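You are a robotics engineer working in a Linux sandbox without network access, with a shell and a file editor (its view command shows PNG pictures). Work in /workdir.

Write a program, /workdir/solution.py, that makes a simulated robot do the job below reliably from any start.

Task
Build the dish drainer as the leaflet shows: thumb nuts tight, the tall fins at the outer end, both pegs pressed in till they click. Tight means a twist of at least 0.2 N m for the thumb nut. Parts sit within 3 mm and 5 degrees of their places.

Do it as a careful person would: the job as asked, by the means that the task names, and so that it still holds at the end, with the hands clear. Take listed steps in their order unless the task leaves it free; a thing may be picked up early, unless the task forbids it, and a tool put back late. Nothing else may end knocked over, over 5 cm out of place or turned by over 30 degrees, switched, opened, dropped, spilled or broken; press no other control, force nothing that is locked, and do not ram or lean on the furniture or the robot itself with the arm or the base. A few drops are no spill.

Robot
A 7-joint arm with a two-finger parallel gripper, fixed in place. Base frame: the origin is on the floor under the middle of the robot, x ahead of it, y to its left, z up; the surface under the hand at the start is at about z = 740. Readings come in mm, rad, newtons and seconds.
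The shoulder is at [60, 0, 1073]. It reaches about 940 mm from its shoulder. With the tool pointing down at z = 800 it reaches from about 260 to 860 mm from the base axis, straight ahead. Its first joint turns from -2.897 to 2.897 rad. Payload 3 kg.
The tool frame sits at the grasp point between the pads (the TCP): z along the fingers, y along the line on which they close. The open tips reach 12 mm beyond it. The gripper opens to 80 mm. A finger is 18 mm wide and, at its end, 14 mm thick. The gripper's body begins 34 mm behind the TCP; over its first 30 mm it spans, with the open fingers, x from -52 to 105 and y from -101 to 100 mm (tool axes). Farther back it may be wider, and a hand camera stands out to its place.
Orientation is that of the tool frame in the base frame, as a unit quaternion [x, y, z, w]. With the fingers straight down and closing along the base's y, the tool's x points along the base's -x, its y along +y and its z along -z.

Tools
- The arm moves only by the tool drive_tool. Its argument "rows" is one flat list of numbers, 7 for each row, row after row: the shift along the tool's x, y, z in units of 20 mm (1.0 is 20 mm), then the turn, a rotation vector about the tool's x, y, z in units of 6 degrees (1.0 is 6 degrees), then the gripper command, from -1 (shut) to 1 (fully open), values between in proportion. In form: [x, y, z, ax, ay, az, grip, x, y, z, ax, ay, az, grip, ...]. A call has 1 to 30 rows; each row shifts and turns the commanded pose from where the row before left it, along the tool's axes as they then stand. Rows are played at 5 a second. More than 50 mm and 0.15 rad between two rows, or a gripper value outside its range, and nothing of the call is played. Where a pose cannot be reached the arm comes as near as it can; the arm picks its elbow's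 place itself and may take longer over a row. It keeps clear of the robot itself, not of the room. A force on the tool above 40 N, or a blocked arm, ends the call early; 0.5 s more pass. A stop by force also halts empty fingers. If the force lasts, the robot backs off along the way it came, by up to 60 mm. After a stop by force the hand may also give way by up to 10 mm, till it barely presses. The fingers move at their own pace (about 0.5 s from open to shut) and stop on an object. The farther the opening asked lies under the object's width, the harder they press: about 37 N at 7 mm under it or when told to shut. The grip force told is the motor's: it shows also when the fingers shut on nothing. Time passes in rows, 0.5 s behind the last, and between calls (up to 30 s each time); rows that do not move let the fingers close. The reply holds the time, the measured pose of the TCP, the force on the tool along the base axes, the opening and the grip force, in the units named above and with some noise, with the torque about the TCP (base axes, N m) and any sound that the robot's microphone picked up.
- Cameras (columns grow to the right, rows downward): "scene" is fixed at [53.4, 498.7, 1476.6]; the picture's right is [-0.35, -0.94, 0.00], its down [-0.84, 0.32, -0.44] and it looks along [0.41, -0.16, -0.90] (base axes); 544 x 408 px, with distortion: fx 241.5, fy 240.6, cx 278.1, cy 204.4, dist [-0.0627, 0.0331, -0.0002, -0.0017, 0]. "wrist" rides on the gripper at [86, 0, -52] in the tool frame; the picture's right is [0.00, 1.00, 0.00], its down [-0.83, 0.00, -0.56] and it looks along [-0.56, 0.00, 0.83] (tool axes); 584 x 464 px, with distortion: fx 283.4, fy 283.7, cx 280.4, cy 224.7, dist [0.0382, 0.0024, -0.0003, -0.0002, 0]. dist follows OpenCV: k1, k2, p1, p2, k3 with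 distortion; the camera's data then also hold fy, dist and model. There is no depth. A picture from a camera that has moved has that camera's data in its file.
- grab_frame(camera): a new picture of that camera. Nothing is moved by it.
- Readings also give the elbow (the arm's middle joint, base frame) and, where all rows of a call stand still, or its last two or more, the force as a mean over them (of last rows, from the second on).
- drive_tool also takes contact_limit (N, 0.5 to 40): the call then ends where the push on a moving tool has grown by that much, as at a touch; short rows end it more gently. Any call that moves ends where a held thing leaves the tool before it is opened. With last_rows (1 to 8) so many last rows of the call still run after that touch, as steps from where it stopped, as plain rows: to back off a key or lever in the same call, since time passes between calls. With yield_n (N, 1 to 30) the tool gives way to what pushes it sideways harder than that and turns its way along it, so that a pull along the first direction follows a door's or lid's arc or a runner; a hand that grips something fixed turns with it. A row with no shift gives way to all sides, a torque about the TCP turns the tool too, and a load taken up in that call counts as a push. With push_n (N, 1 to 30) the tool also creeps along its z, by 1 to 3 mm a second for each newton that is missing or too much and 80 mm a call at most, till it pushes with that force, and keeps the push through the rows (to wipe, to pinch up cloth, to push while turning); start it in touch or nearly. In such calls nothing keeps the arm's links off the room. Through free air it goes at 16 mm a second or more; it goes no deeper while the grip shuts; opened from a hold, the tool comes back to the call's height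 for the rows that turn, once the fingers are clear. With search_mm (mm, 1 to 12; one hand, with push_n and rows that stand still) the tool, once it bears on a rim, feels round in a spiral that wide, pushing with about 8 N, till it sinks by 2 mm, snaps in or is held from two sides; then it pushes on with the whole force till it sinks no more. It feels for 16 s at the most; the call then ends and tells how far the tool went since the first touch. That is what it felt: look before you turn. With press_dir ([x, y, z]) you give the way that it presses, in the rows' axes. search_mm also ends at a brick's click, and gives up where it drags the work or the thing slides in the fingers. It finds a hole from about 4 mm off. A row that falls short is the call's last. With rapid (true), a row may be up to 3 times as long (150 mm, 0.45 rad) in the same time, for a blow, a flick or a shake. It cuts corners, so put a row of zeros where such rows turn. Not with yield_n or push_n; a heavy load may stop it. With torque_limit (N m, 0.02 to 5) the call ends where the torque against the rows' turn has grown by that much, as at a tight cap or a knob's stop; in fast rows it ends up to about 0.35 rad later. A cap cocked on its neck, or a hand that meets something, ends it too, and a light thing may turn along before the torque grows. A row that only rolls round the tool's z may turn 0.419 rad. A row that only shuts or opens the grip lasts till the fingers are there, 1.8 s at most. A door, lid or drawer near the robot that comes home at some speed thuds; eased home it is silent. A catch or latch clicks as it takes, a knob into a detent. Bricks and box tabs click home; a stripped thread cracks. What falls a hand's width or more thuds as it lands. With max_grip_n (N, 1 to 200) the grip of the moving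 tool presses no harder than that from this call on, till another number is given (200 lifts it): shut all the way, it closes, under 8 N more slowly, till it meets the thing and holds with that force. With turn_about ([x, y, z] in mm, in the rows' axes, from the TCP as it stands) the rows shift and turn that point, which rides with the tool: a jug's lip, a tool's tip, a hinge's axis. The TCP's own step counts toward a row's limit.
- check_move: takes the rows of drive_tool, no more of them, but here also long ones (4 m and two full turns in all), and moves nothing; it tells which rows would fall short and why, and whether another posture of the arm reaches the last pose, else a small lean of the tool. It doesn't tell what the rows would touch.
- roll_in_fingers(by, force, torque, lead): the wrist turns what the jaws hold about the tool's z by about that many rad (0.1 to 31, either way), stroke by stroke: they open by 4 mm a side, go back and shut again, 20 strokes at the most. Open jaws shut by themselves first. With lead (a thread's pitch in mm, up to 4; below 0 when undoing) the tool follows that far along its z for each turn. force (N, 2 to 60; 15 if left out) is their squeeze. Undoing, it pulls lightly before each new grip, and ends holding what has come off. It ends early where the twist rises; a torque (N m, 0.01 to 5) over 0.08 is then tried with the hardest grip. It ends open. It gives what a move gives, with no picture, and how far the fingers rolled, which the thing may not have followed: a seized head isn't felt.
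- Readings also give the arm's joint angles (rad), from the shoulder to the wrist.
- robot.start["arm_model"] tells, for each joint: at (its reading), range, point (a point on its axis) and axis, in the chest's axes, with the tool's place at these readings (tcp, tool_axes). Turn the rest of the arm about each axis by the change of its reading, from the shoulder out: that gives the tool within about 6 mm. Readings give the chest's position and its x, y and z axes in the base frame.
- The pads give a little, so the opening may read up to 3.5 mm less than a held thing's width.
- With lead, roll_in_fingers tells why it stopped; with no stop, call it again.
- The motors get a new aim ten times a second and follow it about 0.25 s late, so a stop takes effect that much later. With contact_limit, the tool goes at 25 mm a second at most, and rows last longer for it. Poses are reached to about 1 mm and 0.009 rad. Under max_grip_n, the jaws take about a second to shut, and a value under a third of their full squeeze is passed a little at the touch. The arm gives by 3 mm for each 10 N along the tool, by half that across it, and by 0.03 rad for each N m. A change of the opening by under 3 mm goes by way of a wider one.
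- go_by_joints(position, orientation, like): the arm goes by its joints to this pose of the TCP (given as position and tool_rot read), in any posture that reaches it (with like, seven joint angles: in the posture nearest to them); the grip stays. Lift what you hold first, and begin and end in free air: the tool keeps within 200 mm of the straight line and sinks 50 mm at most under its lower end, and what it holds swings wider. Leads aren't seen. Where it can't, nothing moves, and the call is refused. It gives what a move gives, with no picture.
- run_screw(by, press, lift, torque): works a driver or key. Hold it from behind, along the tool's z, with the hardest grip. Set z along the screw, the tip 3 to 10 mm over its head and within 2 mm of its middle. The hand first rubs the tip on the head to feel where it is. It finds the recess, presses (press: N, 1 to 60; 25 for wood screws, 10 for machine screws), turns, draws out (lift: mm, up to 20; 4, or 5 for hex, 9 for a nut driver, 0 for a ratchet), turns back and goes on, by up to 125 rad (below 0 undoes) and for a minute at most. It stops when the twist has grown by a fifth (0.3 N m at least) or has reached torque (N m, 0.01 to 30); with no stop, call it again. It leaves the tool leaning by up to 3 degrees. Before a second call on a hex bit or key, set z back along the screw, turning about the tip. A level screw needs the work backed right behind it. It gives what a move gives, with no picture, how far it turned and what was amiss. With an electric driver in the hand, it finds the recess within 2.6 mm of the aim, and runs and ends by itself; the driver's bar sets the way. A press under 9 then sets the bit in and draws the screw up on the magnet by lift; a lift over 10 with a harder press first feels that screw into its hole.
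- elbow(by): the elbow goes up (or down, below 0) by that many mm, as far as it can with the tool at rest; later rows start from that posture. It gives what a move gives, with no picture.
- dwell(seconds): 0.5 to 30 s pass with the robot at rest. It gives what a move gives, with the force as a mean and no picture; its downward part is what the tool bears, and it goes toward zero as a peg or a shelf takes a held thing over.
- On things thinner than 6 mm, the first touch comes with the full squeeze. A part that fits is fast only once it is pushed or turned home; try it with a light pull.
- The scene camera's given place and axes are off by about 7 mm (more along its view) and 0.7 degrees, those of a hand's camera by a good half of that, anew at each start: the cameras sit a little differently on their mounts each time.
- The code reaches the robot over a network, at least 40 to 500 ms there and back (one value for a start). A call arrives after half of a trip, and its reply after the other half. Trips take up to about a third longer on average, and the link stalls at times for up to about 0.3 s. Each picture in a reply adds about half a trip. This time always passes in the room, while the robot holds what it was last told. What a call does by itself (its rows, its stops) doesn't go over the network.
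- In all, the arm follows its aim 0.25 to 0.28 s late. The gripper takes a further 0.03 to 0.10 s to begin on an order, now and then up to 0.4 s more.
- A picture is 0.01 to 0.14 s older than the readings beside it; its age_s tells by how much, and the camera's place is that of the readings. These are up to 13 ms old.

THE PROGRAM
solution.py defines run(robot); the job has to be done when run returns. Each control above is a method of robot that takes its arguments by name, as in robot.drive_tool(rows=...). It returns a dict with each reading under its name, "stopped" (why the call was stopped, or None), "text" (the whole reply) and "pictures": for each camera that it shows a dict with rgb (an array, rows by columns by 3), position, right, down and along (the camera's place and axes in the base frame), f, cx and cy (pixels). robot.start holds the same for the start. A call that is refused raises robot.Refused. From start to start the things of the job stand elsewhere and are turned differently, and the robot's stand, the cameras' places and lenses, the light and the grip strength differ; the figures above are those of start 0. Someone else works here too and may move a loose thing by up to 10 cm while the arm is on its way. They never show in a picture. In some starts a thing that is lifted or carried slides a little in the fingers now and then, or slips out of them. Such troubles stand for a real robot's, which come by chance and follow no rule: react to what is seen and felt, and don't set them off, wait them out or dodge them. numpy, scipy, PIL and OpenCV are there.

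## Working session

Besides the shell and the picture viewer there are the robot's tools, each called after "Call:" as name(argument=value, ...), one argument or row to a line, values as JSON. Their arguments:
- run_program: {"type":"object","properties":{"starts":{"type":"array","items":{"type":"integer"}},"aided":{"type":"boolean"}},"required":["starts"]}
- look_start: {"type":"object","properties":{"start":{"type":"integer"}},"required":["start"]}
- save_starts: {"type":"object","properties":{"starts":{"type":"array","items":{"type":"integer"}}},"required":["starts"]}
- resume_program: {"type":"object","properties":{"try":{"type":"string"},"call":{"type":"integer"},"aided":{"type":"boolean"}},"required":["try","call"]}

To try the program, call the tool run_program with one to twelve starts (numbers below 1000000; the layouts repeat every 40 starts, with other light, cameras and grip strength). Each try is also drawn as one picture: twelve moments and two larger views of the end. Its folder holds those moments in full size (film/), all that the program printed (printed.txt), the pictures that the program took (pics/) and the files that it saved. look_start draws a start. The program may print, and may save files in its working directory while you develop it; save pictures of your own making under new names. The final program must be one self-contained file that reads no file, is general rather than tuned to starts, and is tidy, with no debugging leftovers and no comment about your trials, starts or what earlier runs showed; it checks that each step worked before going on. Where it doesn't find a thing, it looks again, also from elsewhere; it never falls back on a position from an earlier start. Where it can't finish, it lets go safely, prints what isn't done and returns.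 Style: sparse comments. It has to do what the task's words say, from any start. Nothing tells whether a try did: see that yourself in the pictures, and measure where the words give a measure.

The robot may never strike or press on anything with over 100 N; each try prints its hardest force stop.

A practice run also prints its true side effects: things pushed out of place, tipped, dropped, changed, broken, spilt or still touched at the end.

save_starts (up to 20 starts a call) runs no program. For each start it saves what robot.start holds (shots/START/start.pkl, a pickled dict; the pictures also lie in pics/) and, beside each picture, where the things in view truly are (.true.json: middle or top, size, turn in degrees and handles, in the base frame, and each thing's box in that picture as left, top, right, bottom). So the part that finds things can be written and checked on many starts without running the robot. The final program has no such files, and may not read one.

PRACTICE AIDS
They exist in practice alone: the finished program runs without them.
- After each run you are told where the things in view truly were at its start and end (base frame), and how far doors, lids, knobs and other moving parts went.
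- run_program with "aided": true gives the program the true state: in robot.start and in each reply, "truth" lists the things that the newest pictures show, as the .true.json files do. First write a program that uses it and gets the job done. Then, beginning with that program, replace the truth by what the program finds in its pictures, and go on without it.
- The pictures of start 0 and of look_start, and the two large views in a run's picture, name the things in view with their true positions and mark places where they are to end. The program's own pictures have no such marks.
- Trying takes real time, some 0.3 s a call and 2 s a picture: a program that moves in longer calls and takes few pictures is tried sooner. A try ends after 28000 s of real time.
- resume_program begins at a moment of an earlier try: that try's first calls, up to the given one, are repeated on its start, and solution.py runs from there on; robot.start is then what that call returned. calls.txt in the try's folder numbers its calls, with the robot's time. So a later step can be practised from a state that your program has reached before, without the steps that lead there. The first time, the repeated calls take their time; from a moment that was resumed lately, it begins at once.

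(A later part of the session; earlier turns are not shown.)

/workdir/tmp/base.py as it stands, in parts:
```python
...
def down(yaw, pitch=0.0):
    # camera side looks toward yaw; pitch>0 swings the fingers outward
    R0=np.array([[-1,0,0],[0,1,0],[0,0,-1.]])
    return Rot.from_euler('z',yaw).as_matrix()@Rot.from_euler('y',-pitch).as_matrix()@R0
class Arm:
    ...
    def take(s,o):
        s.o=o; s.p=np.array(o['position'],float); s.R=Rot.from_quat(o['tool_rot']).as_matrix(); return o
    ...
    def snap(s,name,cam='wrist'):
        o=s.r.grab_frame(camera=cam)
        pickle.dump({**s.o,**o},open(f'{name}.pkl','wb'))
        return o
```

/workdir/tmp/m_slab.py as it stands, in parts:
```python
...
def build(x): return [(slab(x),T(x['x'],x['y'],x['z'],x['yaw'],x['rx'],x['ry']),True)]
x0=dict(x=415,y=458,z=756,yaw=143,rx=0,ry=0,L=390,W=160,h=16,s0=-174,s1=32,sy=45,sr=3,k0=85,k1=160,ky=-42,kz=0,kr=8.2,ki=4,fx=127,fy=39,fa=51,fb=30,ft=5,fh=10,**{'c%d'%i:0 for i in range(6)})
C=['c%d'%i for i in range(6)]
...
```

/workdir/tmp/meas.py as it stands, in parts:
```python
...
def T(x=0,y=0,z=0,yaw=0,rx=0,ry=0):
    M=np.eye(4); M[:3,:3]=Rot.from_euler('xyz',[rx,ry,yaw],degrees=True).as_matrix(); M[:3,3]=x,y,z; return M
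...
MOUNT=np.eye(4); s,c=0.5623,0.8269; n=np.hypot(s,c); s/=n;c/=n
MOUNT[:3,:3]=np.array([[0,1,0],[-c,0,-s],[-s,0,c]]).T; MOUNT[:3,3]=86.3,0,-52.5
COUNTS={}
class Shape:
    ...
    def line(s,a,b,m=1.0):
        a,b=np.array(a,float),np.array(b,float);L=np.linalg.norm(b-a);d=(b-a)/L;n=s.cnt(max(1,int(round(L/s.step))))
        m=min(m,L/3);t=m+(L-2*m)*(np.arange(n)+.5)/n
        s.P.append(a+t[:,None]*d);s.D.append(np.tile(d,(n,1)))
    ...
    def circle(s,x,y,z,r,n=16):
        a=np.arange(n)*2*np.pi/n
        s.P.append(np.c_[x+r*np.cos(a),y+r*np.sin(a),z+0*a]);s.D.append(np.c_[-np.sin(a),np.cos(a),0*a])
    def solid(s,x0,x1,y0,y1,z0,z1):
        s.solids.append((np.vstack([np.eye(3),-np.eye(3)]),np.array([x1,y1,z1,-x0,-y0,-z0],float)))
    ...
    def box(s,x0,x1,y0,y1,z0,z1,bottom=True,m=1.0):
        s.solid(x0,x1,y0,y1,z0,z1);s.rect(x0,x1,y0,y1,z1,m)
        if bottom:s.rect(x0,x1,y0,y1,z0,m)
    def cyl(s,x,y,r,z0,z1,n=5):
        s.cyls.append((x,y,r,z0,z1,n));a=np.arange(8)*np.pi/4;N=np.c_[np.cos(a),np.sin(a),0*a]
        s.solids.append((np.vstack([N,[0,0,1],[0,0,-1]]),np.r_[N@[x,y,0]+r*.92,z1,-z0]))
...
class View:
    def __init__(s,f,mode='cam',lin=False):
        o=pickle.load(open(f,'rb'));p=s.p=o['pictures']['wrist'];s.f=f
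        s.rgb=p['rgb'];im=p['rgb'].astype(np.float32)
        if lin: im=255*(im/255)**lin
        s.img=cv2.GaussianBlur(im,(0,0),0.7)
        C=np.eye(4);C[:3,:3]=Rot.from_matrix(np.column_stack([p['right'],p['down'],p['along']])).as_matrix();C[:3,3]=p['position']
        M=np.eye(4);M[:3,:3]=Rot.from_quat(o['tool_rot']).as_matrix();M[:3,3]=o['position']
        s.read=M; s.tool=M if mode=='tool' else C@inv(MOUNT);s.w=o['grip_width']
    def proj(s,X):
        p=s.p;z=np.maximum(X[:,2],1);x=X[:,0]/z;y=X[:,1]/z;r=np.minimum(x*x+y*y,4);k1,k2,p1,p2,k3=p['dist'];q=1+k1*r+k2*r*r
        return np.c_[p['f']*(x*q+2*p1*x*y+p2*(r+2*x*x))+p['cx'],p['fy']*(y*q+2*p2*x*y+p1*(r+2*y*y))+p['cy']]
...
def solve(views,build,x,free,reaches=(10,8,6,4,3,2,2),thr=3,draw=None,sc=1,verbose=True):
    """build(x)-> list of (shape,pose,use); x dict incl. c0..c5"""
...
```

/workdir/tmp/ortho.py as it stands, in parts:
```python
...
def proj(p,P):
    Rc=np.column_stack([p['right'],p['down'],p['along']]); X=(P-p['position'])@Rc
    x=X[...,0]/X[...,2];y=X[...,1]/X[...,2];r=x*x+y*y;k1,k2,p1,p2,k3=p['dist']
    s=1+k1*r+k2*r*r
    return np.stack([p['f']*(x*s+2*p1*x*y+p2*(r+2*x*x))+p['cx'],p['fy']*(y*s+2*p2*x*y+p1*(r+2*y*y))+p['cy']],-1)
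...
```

View /workdir/tmp/v.png

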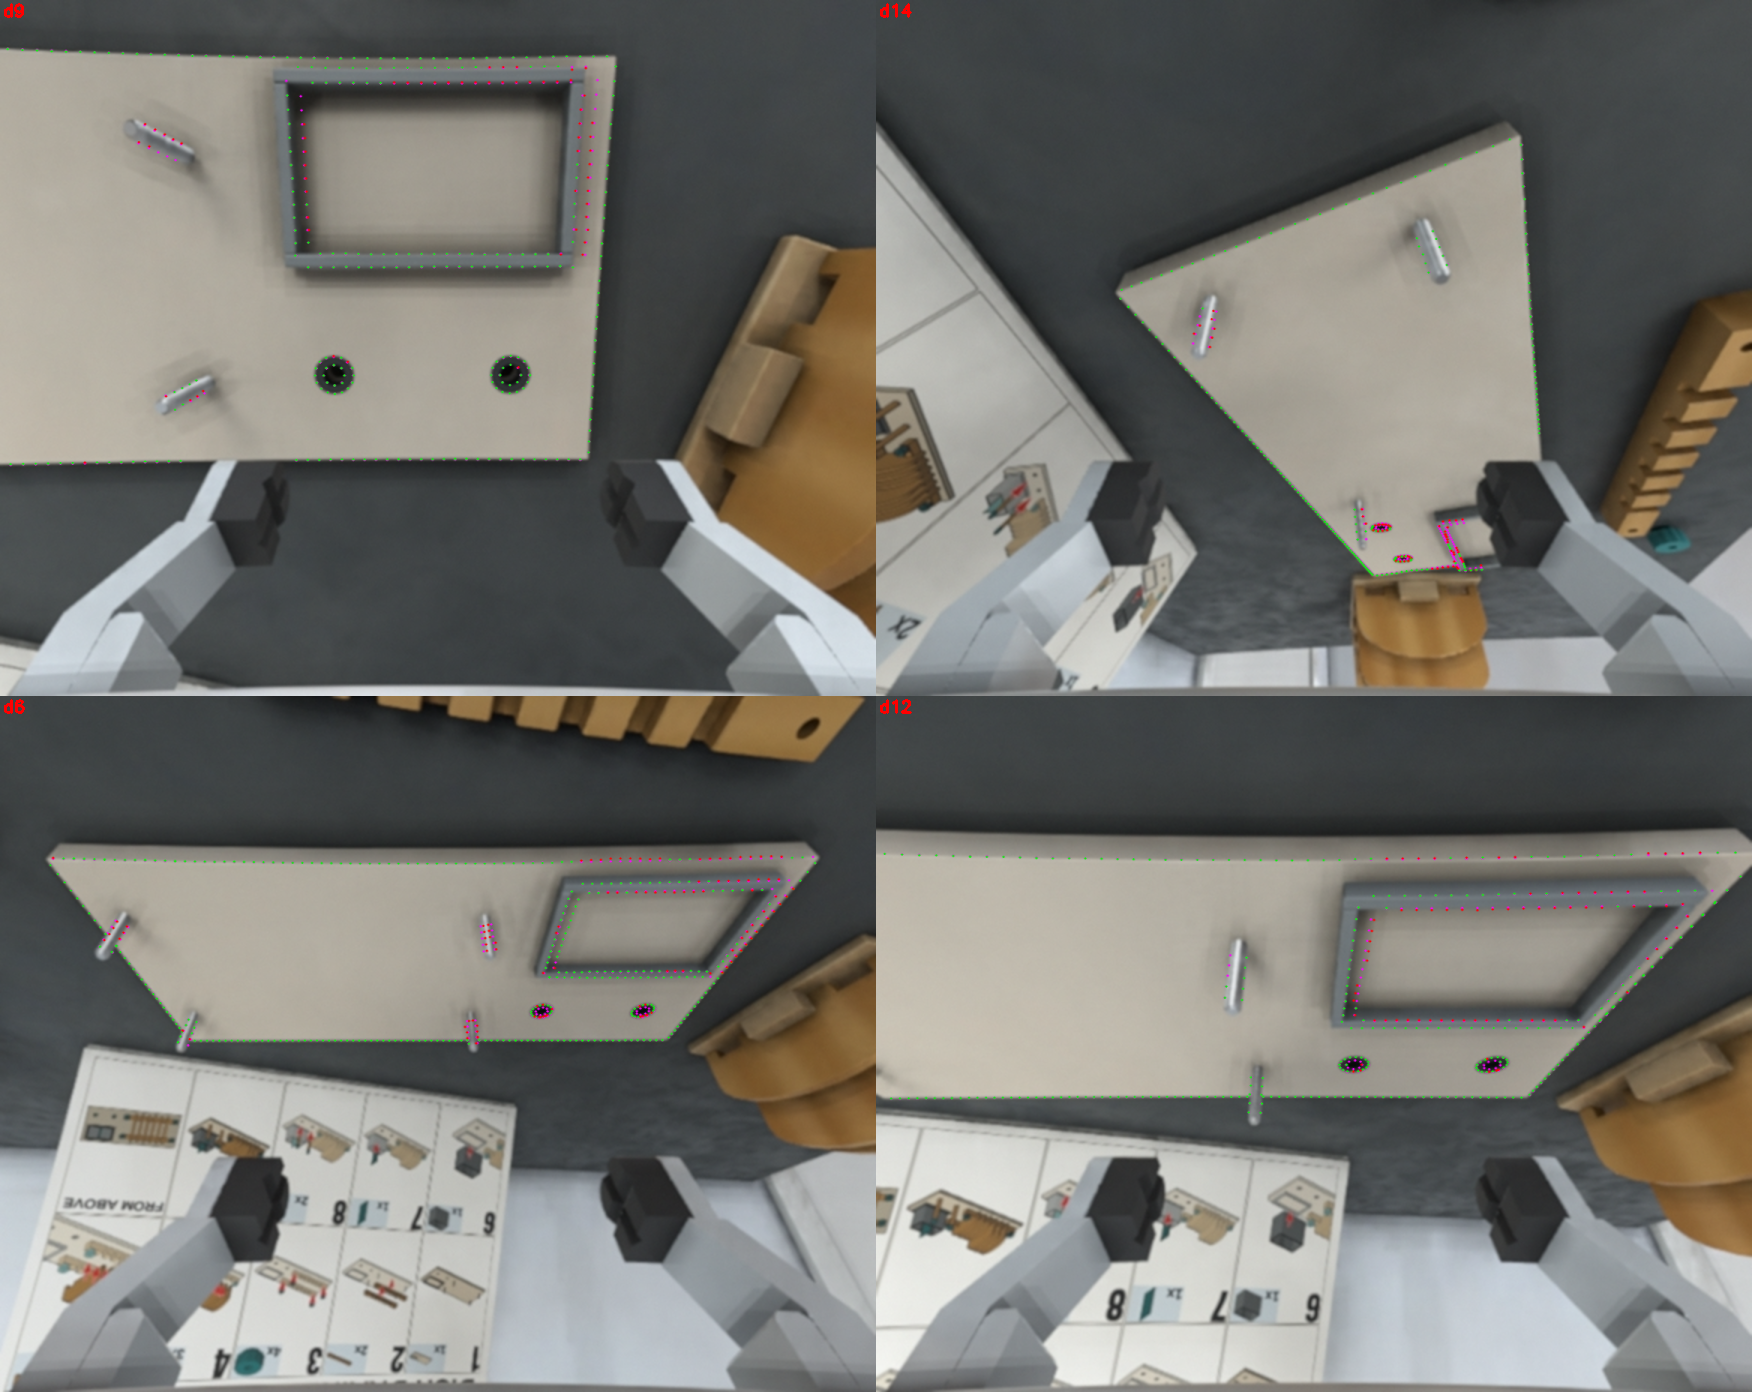

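```bash
cd /workdir; sed -i 's/fx=127,fy=39,fa=51,fb=30,ft=5,fh=10/fx=124.5,fy=38,fa=51,fb=30,ft=5,fh=10/' tmp/m_slab.py; cat > tmp/m2.py <<'E'
import sys; sys.path.insert(0,'tmp')
from m_slab import *
for lin in (1,1.5,2.2):
    V=[View(f'runs/007_start0/c{i}.pkl','cam',lin) for i in range(15)]
    x=solve(V[:9],build,x0,C+['x','y','z','yaw'],reaches=(12,10,8,5),verbose=False)
    x=solve(V,build,x,[k for k in x if k not in('h','rx','ry')],reaches=(5,4,3,2,2,2))
    if lin==1.5: pickle.dump(x,open('tmp/x_slab.pkl','wb'))
V=[View(f) for f in glob.glob('runs/00[67]*/*.pkl')]
A=np.vstack([np.hstack([v.tool[:3,:3],np.eye(3)]) for v in V]);b=np.concatenate([v.read[:3,3]-v.tool[:3,3] for v in V])
r=np.linalg.lstsq(A,b,rcond=None)[0];print('tool,base offs',r,np.std(A@r-b))
b=np.concatenate([np.degrees(Rot.from_matrix(v.read[:3,:3]@v.tool[:3,:3].T).as_rotvec()) for v in V])
r=np.linalg.lstsq(A,b,rcond=None)[0];print('rot',r,np.std(A@r-b))
o=[]
for s in range(40):
    st=pickle.load(open(f'shots/{s}/start.pkl','rb')); p=st['pictures']['wrist']; Rt=np.array(st['arm_model']['tool_axes']).T
    o.append(np.r_[Rt.T@(p['position']-st['position']),Rt.T@p['along'],Rt.T@p['right']])
print(np.mean(o,0).round(4)*1000,np.std(o,0))
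E
python3 tmp/m2.py
cat > tmp/m3.py <<'E'
import sys; sys.path.insert(0,'tmp')
from meas import *
xs=pickle.load(open('tmp/x_slab.pkl','rb')); cal={'c%d'%i:xs['c%d'%i] for i in range(6)}
R='runs/006_start0/'
def VV(*n): return [View(R+k+'.pkl','cam',1.5) for k in n]
def rail(x):
    s=Shape('rail',4);L,W,H,nw,nd,p=x['L']/2,x['W']/2,x['H'],x['nw']/2,x['nd'],x['p']
    xs=[-L]+[(i-2.5)*p+sg*nw for i in range(6) for sg in(-1,1)]+[L]
    s.solid(-L,L,-W,W,0,H-nd)
    for i in range(0,14,2): s.box(xs[i],xs[i+1],-W,W,H-nd,H,bottom=False)
    for i in range(1,13,2):
        for y in(-W,W):
            s.line((xs[i],y,H-nd),(xs[i+1],y,H-nd))
            for k in(0,1): s.line((xs[i+k],y,H-nd),(xs[i+k],y,H))
    for sg in(1,-1): s.circle(sg*x['hx'],0,H,x['hr'],12)
    return s
x=dict(x=400,y=175,z=740,yaw=127,L=228,W=20,H=22,nw=11,nd=10,p=26,hx=104,hr=3.5,**cal)
b=lambda x:[(rail(x),T(x['x'],x['y'],x['z'],x['yaw']),True)]
V=VV(*['rail%d'%i for i in range(6)],'peg1')
x=solve(V,b,x,['x','y','z','yaw'],reaches=(4,3),verbose=False); print('rail')
x=solve(V,b,x,'x y z yaw L W nw nd p hx hr'.split(),reaches=(4,3,2,2,2),draw='r')
def fin(x,H,name):
    s=Shape(name,4);t=x['t']/2;a=x['a'];bb=x['b'+name[0]]
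    an=np.linspace(0,np.pi,25);prof=[(a*np.cos(k),H-bb+bb*np.sin(k)) for k in an]
    n0,n1,nd=x['ny']-x['nw']/2,x['ny']+x['nw']/2,x['nd']
    full=prof+[(-a,0),(-n1,0),(-n1,nd),(-n0,nd),(-n0,0),(n0,0),(n0,nd),(n1,nd),(n1,0),(a,0)]
    for sg in(1,-1):
        for i in range(len(full)):
            if full[i-1][1]>0 or full[i][1]>0: s.line((sg*t,*full[i-1]),(sg*t,*full[i]))
    hull=np.array(prof[::1]+[(-a,nd),(a,nd)]);e=np.roll(hull,-1,0)-hull;N=np.c_[0*e[:,0],e[:,1],-e[:,0]];N/=np.linalg.norm(N,axis=1)[:,None]
    s.solids.append((np.vstack([N,[1,0,0],[-1,0,0]]),np.r_[(N[:,1:]*hull).sum(1),t,t]))
    return s
def b(x):
    M=T(x['x'],x['y'],x['z'],x['yaw']);o=[]
    for i,k in enumerate('tsstts'): o.append((fin(x,x['H'+k],k),M@T(x['f%d'%i],x['g%d'%i],8,0,0,x['l%d'%i]),True))
    s=Shape('rack',5);s.box(-x['RL']/2,x['RL']/2,-x['RW']/2,x['RW']/2,0,8,bottom=False);s.solid(-105,105,-20,20,0,24)
    return o+[(s,M,True)]
x=dict(x=181.8,y=737.8,z=740,yaw=-56.5,t=10,a=66,bt=33,bs=33,ny=45,nw=21.5,nd=10,Ht=95,Hs=62,RL=220,RW=136,**cal)
for i in range(6): x['f%d'%i]=(i-2.5)*34;x['g%d'%i]=0;x['l%d'%i]=0
V=VV('fin0','fin1','fin2','fin3','fin4');print('fins')
x=solve(V,b,x,'x y yaw RL RW'.split(),reaches=(8,6,4,3),verbose=False)
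x=solve(V,b,x,'x y yaw RL RW t a bt bs ny nw nd Ht Hs'.split()+['f%d'%i for i in range(6)]+['l%d'%i for i in range(6)],reaches=(4,3,3,2,2),draw='f')
def holder(x):
    s=Shape('hol',4);a,b,w,H,r=x['a'],x['b'],x['w'],x['H'],x['r']
    for k,d in enumerate((0,w)):
        s.line((-a+r,b-d,H),(a-r,b-d,H));s.line((-a+r,d-b,H),(a-r,d-b,H));s.line((a-d,r-b,H),(a-d,b-r,H));s.line((d-a,r-b,H),(d-a,b-r,H))
    a0,b0=x['a0'],x['b0']
    s.line((-a0+r,b0,0),(a0-r,b0,0));s.line((-a0+r,-b0,0),(a0-r,-b0,0));s.line((a0,r-b0,0),(a0,b0-r,0));s.line((-a0,r-b0,0),(-a0,b0-r,0))
    m=min(a,a0);n=min(b,b0)
    s.solid(-m,m,n-w,n,0,H);s.solid(-m,m,-n,w-n,0,H);s.solid(m-w,m,-n,n,0,H);s.solid(-m,w-m,-n,n,0,H)
    for sg in(1,-1):
        for q in(x['r0'],x['r1'],-x['r0'],-x['r1']): s.line((q,sg*x['ry'],45),(q,sg*x['ry'],72))
    return s
b=lambda x:[(holder(x),T(x['x'],x['y'],x['z'],x['yaw']),True)]
x=dict(x=776,y=243,z=740,yaw=-51,a=50,b=29,a0=50,b0=29,w=3,H=82,r=7,r0=3.5,r1=6.5,ry=22,**cal);V=VV('hol0','hol1','hol2','peg1','peg4','peg0');print('holder')
x=solve(V,b,x,'x y yaw'.split(),reaches=(4,3),verbose=False)
x=solve(V,b,x,'x y yaw a b a0 b0 w H r0 r1 ry'.split(),reaches=(3,3,2,2),draw='h')
def nut(x):
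    s=Shape('nut');s.circle(0,0,x['H'],x['r'],24);s.circle(0,0,x['H'],x['hr'],12);s.cyl(0,0,x['r2'],3,13,3);return s
b=lambda x:[(nut(x),T(x['x'],x['y'],740),True),(nut(x),T(x['x2'],x['y2'],740),True)]
x=dict(x=532,y=26,x2=577,y2=67,H=15,r=12,r2=12,hr=3,**cal);V=VV('nut0','nut1','nut2','rail3','rail4','rail5');print('nut')
x=solve(V,b,x,'x y x2 y2 H r r2 hr'.split(),reaches=(4,3,2,2),draw='n')
def stand(x):
    s=Shape('st',5);s.box(-x['L']/2,x['L']/2,-x['W']/2,x['W']/2,0,x['H'],bottom=False);s.solid(-70,-44,-25,25,0,36)
    d=Shape('div',4);d.box(-x['dt']/2,x['dt']/2,-x['dw']/2,x['dw']/2,0,x['dH'],bottom=False)
    for a in(1,-1):
        for c in (1,-1): d.line((a*x['dt']/2,c*x['dw']/2,22),(a*x['dt']/2,c*x['dw']/2,x['dH']))
    p=Shape('peg');p.cyl(0,0,x['pr'],20,90,14);p.cyl(0,0,x['cr'],104,114,4);p.circle(0,0,x['cz'],x['cr'],16)
    M=T(x['x'],x['y'],740,x['yaw'])
    return [(s,M,True),(d,M@T(x['dx'],0,18),True),(p,M@T(x['p0'],0,6),True),(p,M@T(x['p1'],0,6),True)]
x=dict(x=583,y=167,yaw=-51,L=170,W=64,H=18,dt=5,dw=50,dH=102,dx=-57,pr=7,cr=8.5,cz=102,p0=0,p1=56,**cal);V=VV(*['peg%d'%i for i in range(5)]);print('stand')
x=solve(V,stand,x,'x y yaw L W H dt dw dH dx pr cr cz p0 p1'.split(),reaches=(5,4,3,2,2),draw='p')
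import os
ims=[]
for f,(cx,cy) in (('r5',(280,170)),('f3',(290,250)),('h1',(290,180)),('h2',(290,170)),('n0',(310,200)),('p3',(290,170))):
    ims.append(cv2.imread(f'tmp/{f}.png')[2*cy-260:2*cy+260,2*cx-280:2*cx+280][::-1,::-1])
cv2.imwrite('tmp/v.png',np.vstack([np.hstack(ims[:3]),np.hstack(ims[3:])]))
E
python3 tmp/m3.py
```

```text
n 5110 med 0.165 per view [0.14 0.14 0.08 0.14 0.18 0.13 0.17 0.15 0.13 0.26 0.12 0.28 0.17 0.3  0.29]
x=414.83(0.02) y=457.65(0.02) z=757.24(0.03) yaw=143.00(0.01) L=390.13(0.05) W=160.51(0.04) s0=-175.88(0.07) s1=31.74(0.06) sy=45.09(0.04) sr=3.01(0.03) k0=84.92(0.04) k1=159.92(0.05) ky=-42.04(0.04) kz=0.23(0.07) kr=8.05(0.02) ki=4.42(0.04) fx=124.83(0.03) fy=38.30(0.02) fa=51.06(0.02) fb=30.05(0.02) ft=4.85(0.02) fh=8.61(0.04) c0=-5.54(0.03) c1=0.78(0.04) c2=-6.23(0.05) c3=0.04(0.01) c4=-0.07(0.01) c5=0.04(0.01)
n 5091 med 0.144 per view [0.11 0.13 0.07 0.12 0.16 0.11 0.17 0.14 0.12 0.23 0.11 0.24 0.16 0.26 0.29]
x=414.83(0.02) y=457.62(0.02) z=757.15(0.03) yaw=143.00(0.01) L=389.90(0.05) W=160.21(0.04) s0=-175.83(0.07) s1=31.79(0.06) sy=45.05(0.04) sr=3.04(0.03) k0=84.90(0.04) k1=159.89(0.05) ky=-42.05(0.04) kz=0.27(0.07) kr=8.20(0.02) ki=4.53(0.04) fx=124.80(0.03) fy=38.29(0.02) fa=51.10(0.02) fb=30.10(0.02) ft=4.76(0.02) fh=8.76(0.04) c0=-5.56(0.03) c1=0.72(0.04) c2=-6.15(0.05) c3=0.03(0.01) c4=-0.07(0.01) c5=0.04(0.01)
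n 5092 med 0.132 per view [0.1  0.12 0.09 0.11 0.12 0.1  0.16 0.13 0.1  0.18 0.15 0.21 0.15 0.16 0.31]
x=414.81(0.02) y=457.59(0.02) z=757.06(0.03) yaw=143.01(0.01) L=389.62(0.05) W=159.86(0.04) s0=-175.77(0.07) s1=31.90(0.07) sy=45.00(0.04) sr=3.09(0.03) k0=84.88(0.04) k1=159.85(0.05) ky=-42.07(0.04) kz=0.40(0.07) kr=8.40(0.02) ki=4.65(0.07) fx=124.75(0.03) fy=38.26(0.02) fa=51.16(0.02) fb=30.15(0.02) ft=4.63(0.02) fh=9.00(0.04) c0=-5.59(0.03) c1=0.71(0.03) c2=-6.09(0.05) c3=0.02(0.01) c4=-0.06(0.01) c5=0.04(0.01)
tool,base offs [-0.098  0.078 -0.38  -0.272  0.968 -0.38 ] 0.2110395200796291
rot [-0.006 -0.014 -0.01  -0.05  -0.009  0.033] 0.048281459994086055
[ 86083.7     92.7 -52559.    -562.3      0.1    827.      -0.1   1000.      -0.2] [0.798 0.904 0.335 0.001 0.001 0.    0.001 0.    0.001]
rail
n 1253 med 0.258 per view [0.24 0.15 0.26 0.18 0.44 0.36 0.26]
x=400.55(0.01) y=174.46(0.02) z=740.16(0.03) yaw=126.69(0.01) L=233.00(0.11) W=20.26(0.02) nw=11.40(0.04) nd=10.09(0.08) p=26.98(0.01) hx=104.33(0.05) hr=3.33(0.03)
fins
n 2963 med 0.194 per view [0.19 0.17 0.19 0.22 0.2 ]
x=181.96(0.66) y=737.29(0.98) yaw=-56.20(0.01) RL=219.56(2.36) RW=136.59(0.08) t=9.89(0.02) a=65.86(0.03) bt=29.97(0.14) bs=30.22(0.19) ny=45.00(0.12) nw=21.68(0.24) nd=10.62(0.14) Ht=95.07(0.04) Hs=62.08(0.06) f0=-84.59(1.18) f1=-50.83(1.18) f2=-16.79(1.18) f3=17.30(1.18) f4=51.25(1.18) f5=85.28(1.18) l0=-0.06(0.07) l1=0.22(0.11) l2=-0.01(0.12) l3=0.05(0.05) l4=0.09(0.04) l5=0.06(0.08)
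holder
n 944 med 0.308 per view [0.23 0.33 0.25 0.37 0.19 0.76]
x=776.11(0.04) y=241.46(0.03) yaw=-50.99(0.05) a=50.09(0.05) b=29.06(0.04) a0=49.42(0.10) b0=27.82(0.07) w=3.03(0.05) H=81.91(0.06) r0=3.39(0.05) r1=6.85(0.05) ry=21.87(0.08)
nut
n 467 med 0.283 per view [0.4  0.17 0.25 0.45 0.3  0.16]
x=532.48(0.04) y=25.52(0.03) x2=577.04(0.05) y2=65.88(0.03) H=16.10(0.04) r=12.18(0.02) r2=12.79(0.06) hr=3.14(0.03)
stand
n 1142 med 0.235 per view [0.13 0.31 0.34 0.25 0.28]
x=582.70(0.03) y=166.38(0.04) yaw=-51.15(0.03) L=170.37(0.09) W=64.69(0.07) H=17.75(0.10) dt=4.49(0.06) dw=48.80(0.09) dH=102.04(0.10) dx=-55.87(0.05) pr=7.41(0.04) cr=8.38(0.03) cz=104.99(0.11) p0=0.10(0.06) p1=55.95(0.06)
```

View /workdir/tmp/v.png

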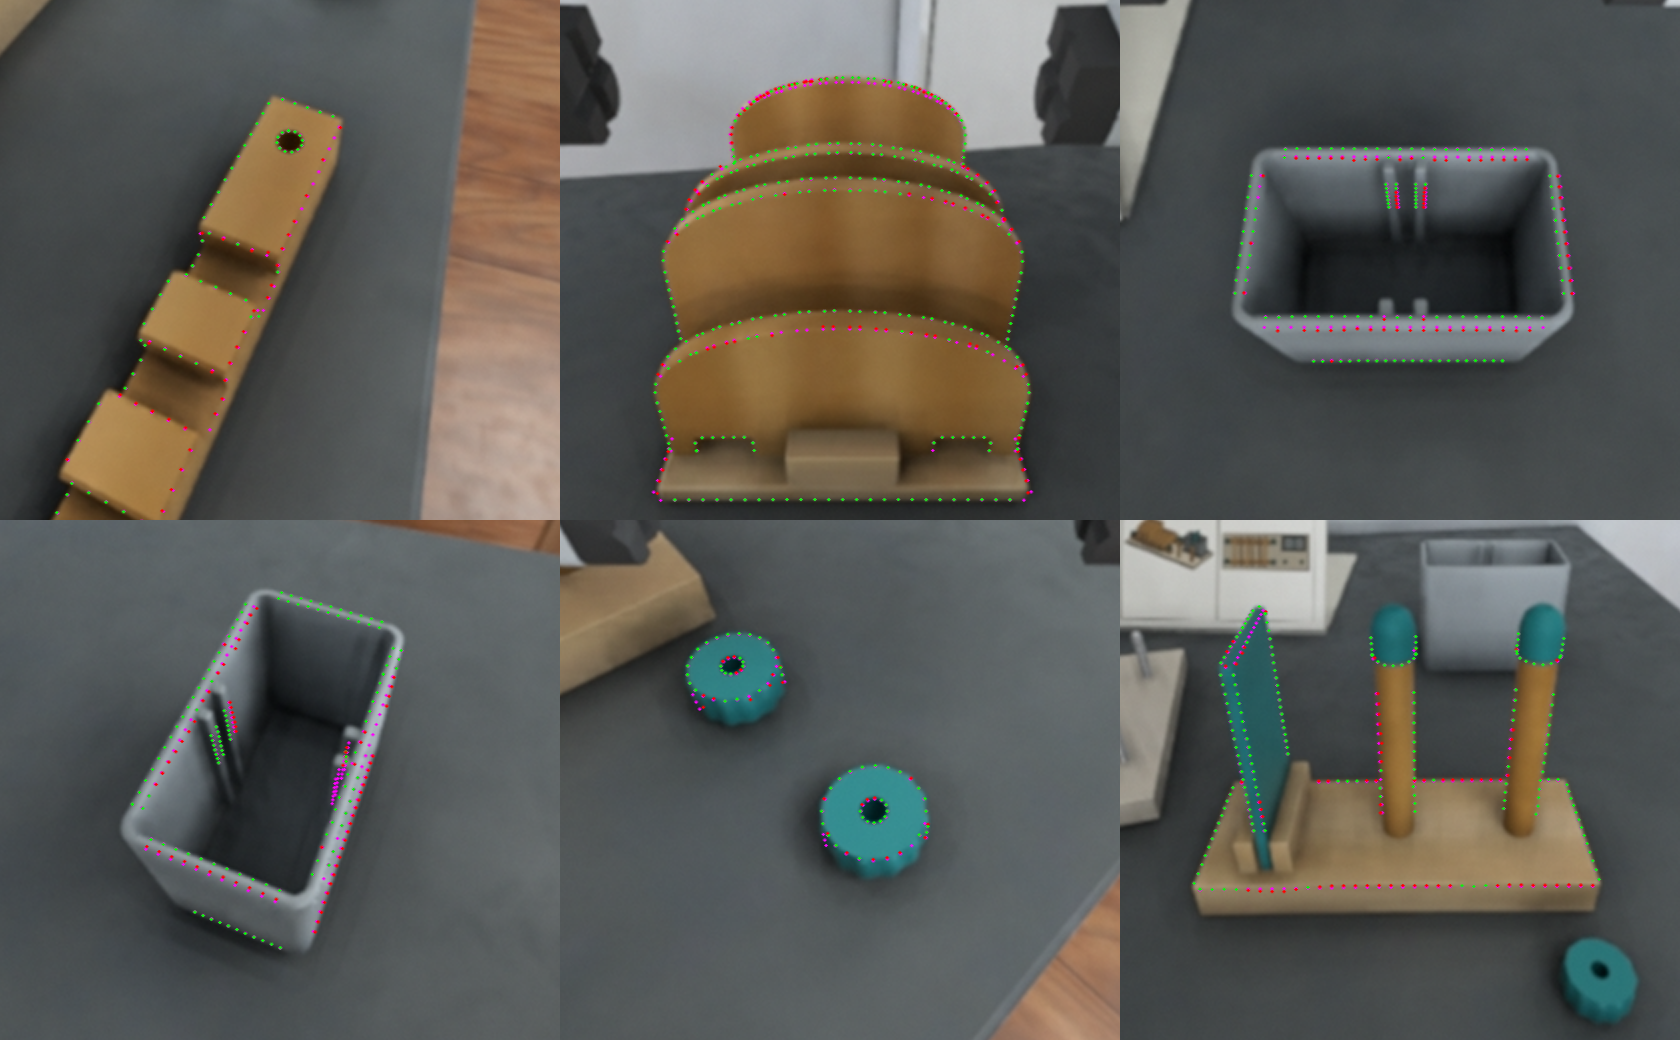

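```bash
cd /workdir; python3 - <<'E'
s=open('tmp/meas.py').read()
s=s.replace("s.w=o['grip_width']","s.w=o['grip_width']\n        if mode=='hyb': s.tool[:3,3]=M[:3,3]\n        s.q=o['joint angles']")
s=s.replace("86.3,0,-52.5","86.2,0,-52.3")
open('tmp/meas.py','w').write(s)
E
cat > tmp/m2.py <<'E'
import sys; sys.path.insert(0,'tmp')
from m_slab import *
for mode in ('cam','hyb'):
    V=[View(f'runs/007_start0/c{i}.pkl',mode,1.8) for i in range(15)]
    x=solve(V[:9],build,x0,C+['x','y','z','yaw'],reaches=(12,10,8,5),verbose=False)
    x=solve(V,build,x,[k for k in x if k not in('h','rx','ry')],reaches=(5,4,3,2,2,2))
    for f in sorted(glob.glob('runs/006*/*.pkl')):
        v=View(f,mode,1.8)
        if f.split('/')[-1][:-4] in ('peg0','peg1','peg4','rail0','rail2','fin0','fin1'):
            y=solve([v],build,x,['x','y','z'],reaches=(4,3,2),verbose=False)
            print(f,np.array([y[k]-x[k] for k in 'xyz']),v.read[:3,3]-View(f).tool[:3,3])
for f in sorted(glob.glob('runs/006*/*.pkl'))[::2]:
    v=View(f);print(f[-10:],v.tool[:3,3].round(),(v.read[:3,3]-v.tool[:3,3]).round(2),np.degrees(Rot.from_matrix(v.read[:3,:3]@v.tool[:3,:3].T).as_rotvec()).round(2),v.q)
E
python3 tmp/m2.py
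```

```text
n 5097 med 0.136 per view [0.1  0.12 0.08 0.11 0.14 0.1  0.16 0.13 0.11 0.2  0.12 0.22 0.16 0.22 0.3 ]
x=414.82(0.02) y=457.61(0.02) z=757.10(0.03) yaw=143.01(0.01) L=389.77(0.05) W=160.05(0.04) s0=-175.81(0.06) s1=31.84(0.07) sy=45.03(0.04) sr=3.07(0.03) k0=84.89(0.04) k1=159.87(0.05) ky=-42.06(0.04) kz=0.33(0.07) kr=8.29(0.02) ki=4.58(0.05) fx=124.78(0.03) fy=38.27(0.02) fa=51.13(0.02) fb=30.12(0.02) ft=4.70(0.02) fh=8.86(0.04) c0=-5.58(0.03) c1=0.71(0.04) c2=-6.11(0.05) c3=0.03(0.01) c4=-0.06(0.01) c5=0.04(0.01)
runs/006_start0/fin0.pkl [ 0.251 -0.253 -0.478] [-0.33   1.225 -0.021]
runs/006_start0/fin1.pkl [ 0.141 -0.078 -0.672] [-1.059  1.571  0.172]
runs/006_start0/peg0.pkl [ 0.12  -1.226  0.9  ] [-0.348  1.306 -0.042]
runs/006_start0/peg1.pkl [ 0.183 -2.929  3.687] [-0.315  1.08  -0.535]
runs/006_start0/peg4.pkl [ 0.816 -1.558  1.304] [-0.146  1.244 -0.224]
runs/006_start0/rail0.pkl [-0.253 -0.53   0.605] [ 0.016  0.914 -0.301]
runs/006_start0/rail2.pkl [-0.741 -0.629  0.575] [ 0.211  1.338 -0.214]
n 5097 med 0.152 per view [0.13 0.16 0.08 0.11 0.12 0.19 0.19 0.11 0.22 0.99 0.18 0.14 0.1  0.13 0.15]
x=414.56(0.02) y=458.46(0.02) z=756.85(0.03) yaw=143.02(0.01) L=389.56(0.06) W=159.90(0.04) s0=-175.59(0.07) s1=32.11(0.06) sy=45.05(0.04) sr=3.02(0.03) k0=84.98(0.05) k1=159.93(0.05) ky=-42.06(0.04) kz=0.16(0.07) kr=8.27(0.02) ki=4.56(0.06) fx=124.78(0.03) fy=38.23(0.02) fa=51.00(0.02) fb=30.05(0.02) ft=4.66(0.02) fh=8.97(0.05) c0=-5.52(0.03) c1=0.45(0.04) c2=-5.99(0.05) c3=0.05(0.01) c4=-0.07(0.01) c5=0.02(0.01)
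runs/006_start0/fin0.pkl [-0.336  0.2   -0.033] [-0.33   1.225 -0.021]
runs/006_start0/fin1.pkl [-1.092  0.722 -0.034] [-1.059  1.571  0.172]
runs/006_start0/peg0.pkl [-0.178 -1.141  0.81 ] [-0.348  1.306 -0.042]
runs/006_start0/peg1.pkl [-0.153 -3.149  3.336] [-0.315  1.08  -0.535]
runs/006_start0/peg4.pkl [ 0.995 -1.529  0.934] [-0.146  1.244 -0.224]
runs/006_start0/rail0.pkl [ 0.011 -0.562  0.017] [ 0.016  0.914 -0.301]
runs/006_start0/rail2.pkl [-0.257 -0.27   0.167] [ 0.211  1.338 -0.214]
0/fin0.pkl [166. 725. 955.] [-0.33  1.22 -0.02] [-0.04 -0.01  0.01] [1.742, 0.742, -0.44, 1.342, 0.321, 1.121, 0.672]
0/fin2.pkl [194. 721. 957.] [-0.51  1.15  0.04] [-0.02 -0.01  0.12] [1.459, 0.703, -0.096, 1.33, 0.066, 1.115, -0.808]
0/fin4.pkl [176. 717. 960.] [-0.37  1.15 -0.19] [-0.05  0.    0.1 ] [1.566, 0.675, -0.209, 1.386, 0.155, 1.093, -0.072]
0/hol1.pkl [791. 256. 919.] [ 0.18  0.68 -0.41] [-0.02 -0.   -0.01] [0.431, 1.206, -0.265, 0.525, 0.192, 1.564, -0.38]
/leaf0.pkl [ 616.  669. 1030.] [-0.51  1.23  0.02] [-0.02 -0.06  0.01] [1.068, 1.061, -0.419, 0.709, 0.281, 0.991, 0.202]
/leaf2.pkl [ 733.  506. 1028.] [-0.44  1.22 -0.22] [-0.05 -0.    0.11] [0.894, 0.853, -0.403, 1.093, 0.379, 0.819, -0.143]
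/leaf4.pkl [631. 560. 939.] [-0.06  1.09 -0.21] [-0.05  0.01 -0.01] [1.098, 0.796, -0.4, 1.436, 0.349, 0.546, -0.023]
0/nut0.pkl [562.  26. 820.] [ 0.06  0.96 -0.43] [-0.08 -0.08  0.03] [0.496, 0.374, -0.401, 2.374, 0.326, 0.44, -0.176]
0/nut2.pkl [527.  24. 825.] [-0.21  1.17 -0.21] [-0.08 -0.03  0.01] [-0.162, 0.339, 0.349, 2.681, 0.562, -0.346, -0.426]
0/peg1.pkl [626. 200. 948.] [-0.32  1.08 -0.54] [-0.06  0.06 -0.02] [0.372, 0.541, 0.01, 1.58, -0.126, 1.443, -0.253]
0/peg3.pkl [518. 110. 943.] [-0.5   1.13 -0.36] [-0.03 -0.11  0.05] [0.541, -0.098, -0.246, 2.677, 0.745, 0.204, -1.089]
/rail0.pkl [407. 176. 872.] [ 0.02  0.91 -0.3 ] [-0.01  0.01  0.06] [1.216, -0.07, -0.77, 2.758, -0.12, 0.44, -0.084]
/rail2.pkl [374. 253. 821.] [ 0.21  1.34 -0.21] [-0.05 -0.13 -0.03] [1.33, 0.188, -0.574, 2.695, 0.354, 0.304, -0.222]
/rail4.pkl [495. 144. 799.] [ 0.24  1.23 -0.52] [-0.11  0.05  0.08] [1.031, 0.585, -0.653, 2.164, 0.25, 1.0, -0.454]
```

```bash
cd /workdir; python3 - <<'E'
import json,numpy as np
for s in range(40):
    th=[]
    for c in('scene','wrist'):
        for t in json.load(open(f'shots/{s}/pics/000_{c}.true.json'))['things']:
            if not any(t['centre']==u['centre'] and t['name']==u['name'] for u in th): th.append(t)
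    def r(t): return np.hypot(t['centre'][0]-60,t['centre'][1])
    def az(t): return np.degrees(np.arctan2(t['centre'][1],t['centre'][0]-60))
    def g(n): return [t for t in th if n in t['name']]
    h=g('cutlery holder')[0]; sl=g('slab')[0]; dv=g('divider')[0]
    a=np.radians(dv['yaw']);p2=np.array(dv['centre'][:2])+112*np.array([np.cos(a),np.sin(a)])
    f=sorted(g('fin'),key=az)
    print(s,'holder %.0f rel %.0f'%(r(h),(h['yaw']-az(h)+90)%180-90),'nut %.0f..%.0f'%(min(map(r,g('nut'))),max(map(r,g('nut')))),'rail %.0f..%.0f'%(min(map(r,g('rail'))),max(map(r,g('rail')))),'fin %.0f'%max(map(r,f)),''.join(t['name'][0] for t in f),'peg %.0f'%np.hypot(p2[0]-60,p2[1]),'slab %.0f'%r(sl),'az %.0f..%.0f'%(min(map(az,th)),max(map(az,th))))
E
python3 - <<'E'
import pickle,cv2,numpy as np,sys
sys.path.insert(0,'/workdir/tmp')
from ortho import proj
ims=[]
for s in (9,33,34,30,11,3,2,4):
    st=pickle.load(open(f'/workdir/shots/{s}/start.pkl','rb'));p=st['pictures']['scene'];Rt=np.array(st['arm_model']['tool_axes']).T;t=np.array(st['position'])
    im=cv2.resize(p['rgb'][:,:,::-1],None,fx=3,fy=3,interpolation=cv2.INTER_CUBIC)
    def box(x0,x1,y0,y1,z0,z1,col):
        P=np.array([[x,y,z] for x in(x0,x1) for y in(y0,y1) for z in(z0,z1)],float);uv=(proj(p,P@Rt.T+t)*3+1).astype(int)
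        for i in range(8):
            for k in(1,2,4):
                if not i&k: cv2.line(im,tuple(uv[i]),tuple(uv[i|k]),col,1)
    box(-31,31,-101,101,-100,-34,(0,0,255));box(72,105,-20,20,-75,-40,(0,255,0));box(-55,-31,-30,30,-95,-50,(255,0,0))
    c=(proj(p,t+Rt@[10,0,-70])*3).astype(int);im=np.pad(im,((300,300),(300,300),(0,0)));ims.append(im[c[1]+100:c[1]+500,c[0]+90:c[0]+510])
cv2.imwrite('/workdir/tmp/v.png',np.vstack([np.hstack(ims[:4]),np.hstack(ims[4:])]))
E
```

```text
0 holder 756 rel -70 nut 454..571 rail 382..430 fin 812 sttsst peg 571 slab 579 az 3..95
1 holder 764 rel -65 nut 366..589 rail 429..508 fin 649 sttsst peg 731 slab 608 az -8..93
2 holder 743 rel -86 nut 450..542 rail 324..393 fin 716 sttsst peg 598 slab 503 az 4..91
3 holder 744 rel 22 nut 378..538 rail 323..385 fin 667 sttsst peg 565 slab 478 az -58..52
4 holder 774 rel 37 nut 386..598 rail 319..408 fin 847 sttsst peg 521 slab 551 az -6..96
5 holder 757 rel -27 nut 420..734 rail 343..430 fin 715 sttsst peg 685 slab 548 az -8..80
6 holder 676 rel 55 nut 520..628 rail 402..457 fin 790 sttsst peg 611 slab 584 az -5..89
7 holder 728 rel -4 nut 491..553 rail 330..356 fin 821 sttst peg 636 slab 494 az 0..90
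8 holder 898 rel -82 nut 443..691 rail 443..517 fin 707 sttsst peg 643 slab 651 az -3..71
9 holder 865 rel 53 nut 429..638 rail 418..511 fin 630 sttsst peg 793 slab 597 az -5..83
10 holder 773 rel -55 nut 439..562 rail 378..435 fin 774 sttsst peg 714 slab 575 az -2..80
11 holder 750 rel -22 nut 447..577 rail 353..525 fin 765 sttsst peg 532 slab 561 az -43..59
12 holder 560 rel 79 nut 459..839 rail 452..742 fin 678 sttsst peg 787 slab 628 az -2..72
13 holder 739 rel 42 nut 391..542 rail 352..418 fin 747 sttsst peg 595 slab 568 az -12..80
14 holder 752 rel -8 nut 394..602 rail 308..431 fin 767 sttsst peg 550 slab 562 az -4..92
15 holder 808 rel -18 nut 497..603 rail 433..468 fin 709 sttsst peg 719 slab 627 az -5..79
16 holder 784 rel -5 nut 469..622 rail 359..437 fin 706 sttsst peg 668 slab 600 az 2..90
17 holder 793 rel 84 nut 446..605 rail 399..458 fin 816 sttsst peg 759 slab 581 az 6..73
18 holder 751 rel 56 nut 402..521 rail 355..379 fin 734 sttsst peg 565 slab 543 az -3..84
19 holder 886 rel -38 nut 463..687 rail 451..529 fin 710 sttsst peg 781 slab 646 az -7..80
20 holder 685 rel 11 nut 414..637 rail 364..488 fin 732 sttsst peg 561 slab 565 az 6..93
21 holder 832 rel 51 nut 391..630 rail 460..478 fin 707 sttsst peg 641 slab 622 az -2..90
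22 holder 730 rel -74 nut 583..626 rail 467..476 fin 788 sttsst peg 705 slab 633 az 13..83
23 holder 738 rel 7 nut 527..645 rail 422..472 fin 772 sttsst peg 681 slab 626 az -3..81
24 holder 784 rel -37 nut 463..699 rail 423..623 fin 774 sttsst peg 677 slab 573 az -0..90
25 holder 739 rel -52 nut 412..524 rail 358..374 fin 778 sttsst peg 587 slab 534 az 5..92
26 holder 779 rel -1 nut 448..668 rail 395..447 fin 791 sttsst peg 588 slab 579 az 10..96
27 holder 697 rel 50 nut 499..611 rail 452..528 fin 755 sttsst peg 687 slab 624 az -3..84
28 holder 807 rel -67 nut 419..656 rail 410..452 fin 665 sttsst peg 704 slab 616 az -10..79
29 holder 736 rel -46 nut 509..674 rail 359..436 fin 733 sttsst peg 633 slab 563 az -8..90
30 holder 863 rel -59 nut 517..639 rail 442..522 fin 800 sttsst peg 815 slab 660 az 3..75
31 holder 701 rel -24 nut 297..637 rail 325..430 fin 781 sttsst peg 516 slab 568 az -26..51
32 holder 674 rel 77 nut 405..483 rail 288..348 fin 722 sttsst peg 607 slab 512 az -43..48
33 holder 832 rel -54 nut 537..661 rail 405..474 fin 779 sttsst peg 704 slab 655 az 13..83
34 holder 718 rel -53 nut 382..564 rail 349..452 fin 660 sttsst peg 609 slab 614 az -8..86
35 holder 724 rel -45 nut 358..414 rail 318..439 fin 775 sttsst peg 512 slab 546 az -38..48
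36 holder 803 rel -73 nut 425..758 rail 355..366 fin 635 sttsst peg 590 slab 563 az -8..83
37 holder 827 rel 37 nut 451..662 rail 385..456 fin 703 sttsst peg 761 slab 590 az 3..89
38 holder 466 rel 88 nut 532..721 rail 379..468 fin 801 sttsst peg 716 slab 653 az -0..84
39 holder 790 rel -14 nut 481..609 rail 368..430 fin 780 sttsst peg 602 slab 585 az -41..57
```

View /workdir/tmp/v.png

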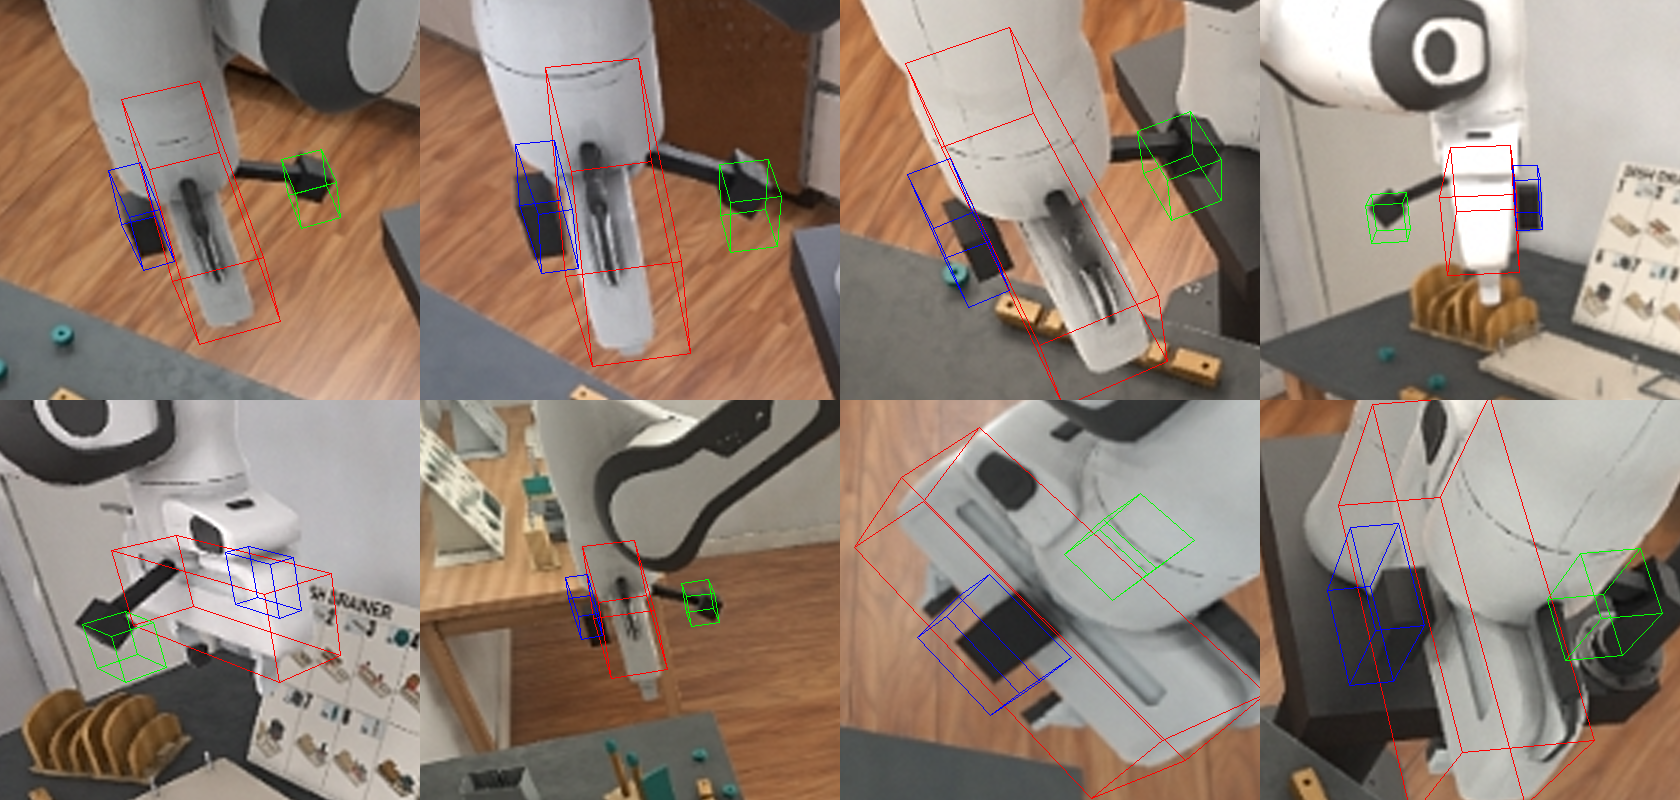

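```bash
cd /workdir; cat > tmp/collect_tail.py <<'E'
def run(robot):
    a=Arm(robot); Z=np.array([0,0,1.])
    cp,cR=a.p.copy(),a.R.copy()
    def go(p,R,still=0,**kw):
        nonlocal cp,cR
        a.p,a.R=cp,cR
        rows=a.rows(p,R,still=still,step=45,ang=0.14)
        cp,cR=np.array(p,float),R
        a.take(robot.drive_tool(rows=[float(v) for r in rows for v in r],**kw))
    def U(d): return np.array([np.cos(np.radians(d)),np.sin(np.radians(d)),0])
    sl=[t for t in robot.start['truth'] if 'slab' in t['name']][0]
    c=np.array(sl['centre'][:2]+[757.]); az=np.degrees(np.arctan2(c[1],c[0]-60))
    azs=[-45,-17,11,39,67,95]
    go([cp[0],cp[1],1090],cR)
    a0=np.degrees(np.arctan2(cp[1],cp[0]-60))
    if a0>25: azs=azs[::-1]
    for k in np.linspace(a0,azs[0],4)[1:-1]: go(U(k)*440+[60,0,1090],down(np.radians(k),np.radians(-10)))
    for i,k in enumerate(azs):
        go(U(k)*440+[60,0,1090],down(np.radians(k),np.radians(-10)),still=1); a.snap('v%d'%i)
    go(U((az+azs[-1])/2)*440+[60,0,1090],down(np.radians((az+azs[-1])/2),np.radians(-10)))
    def view(name,c,yaw,pitch,dist):
        R=down(np.radians(yaw),np.radians(pitch))
        al=R@np.array([-0.56,0,0.83]); dn=R@np.array([-0.83,0,-0.56])
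        cam=np.array(c,float)-dist*(al-0.15*dn)
        go(cam-R@np.array([86,0,-52]),R,still=1); a.snap(name)
    view('c0',c,az-70,-5,280)
    view('c1',c,az,-28,270)
    view('c2',c,az+70,-5,280)
    view('c3',c,az,18,270)
E
cat tmp/base.py tmp/collect_tail.py > solution.py
```

```text
(no output)
```

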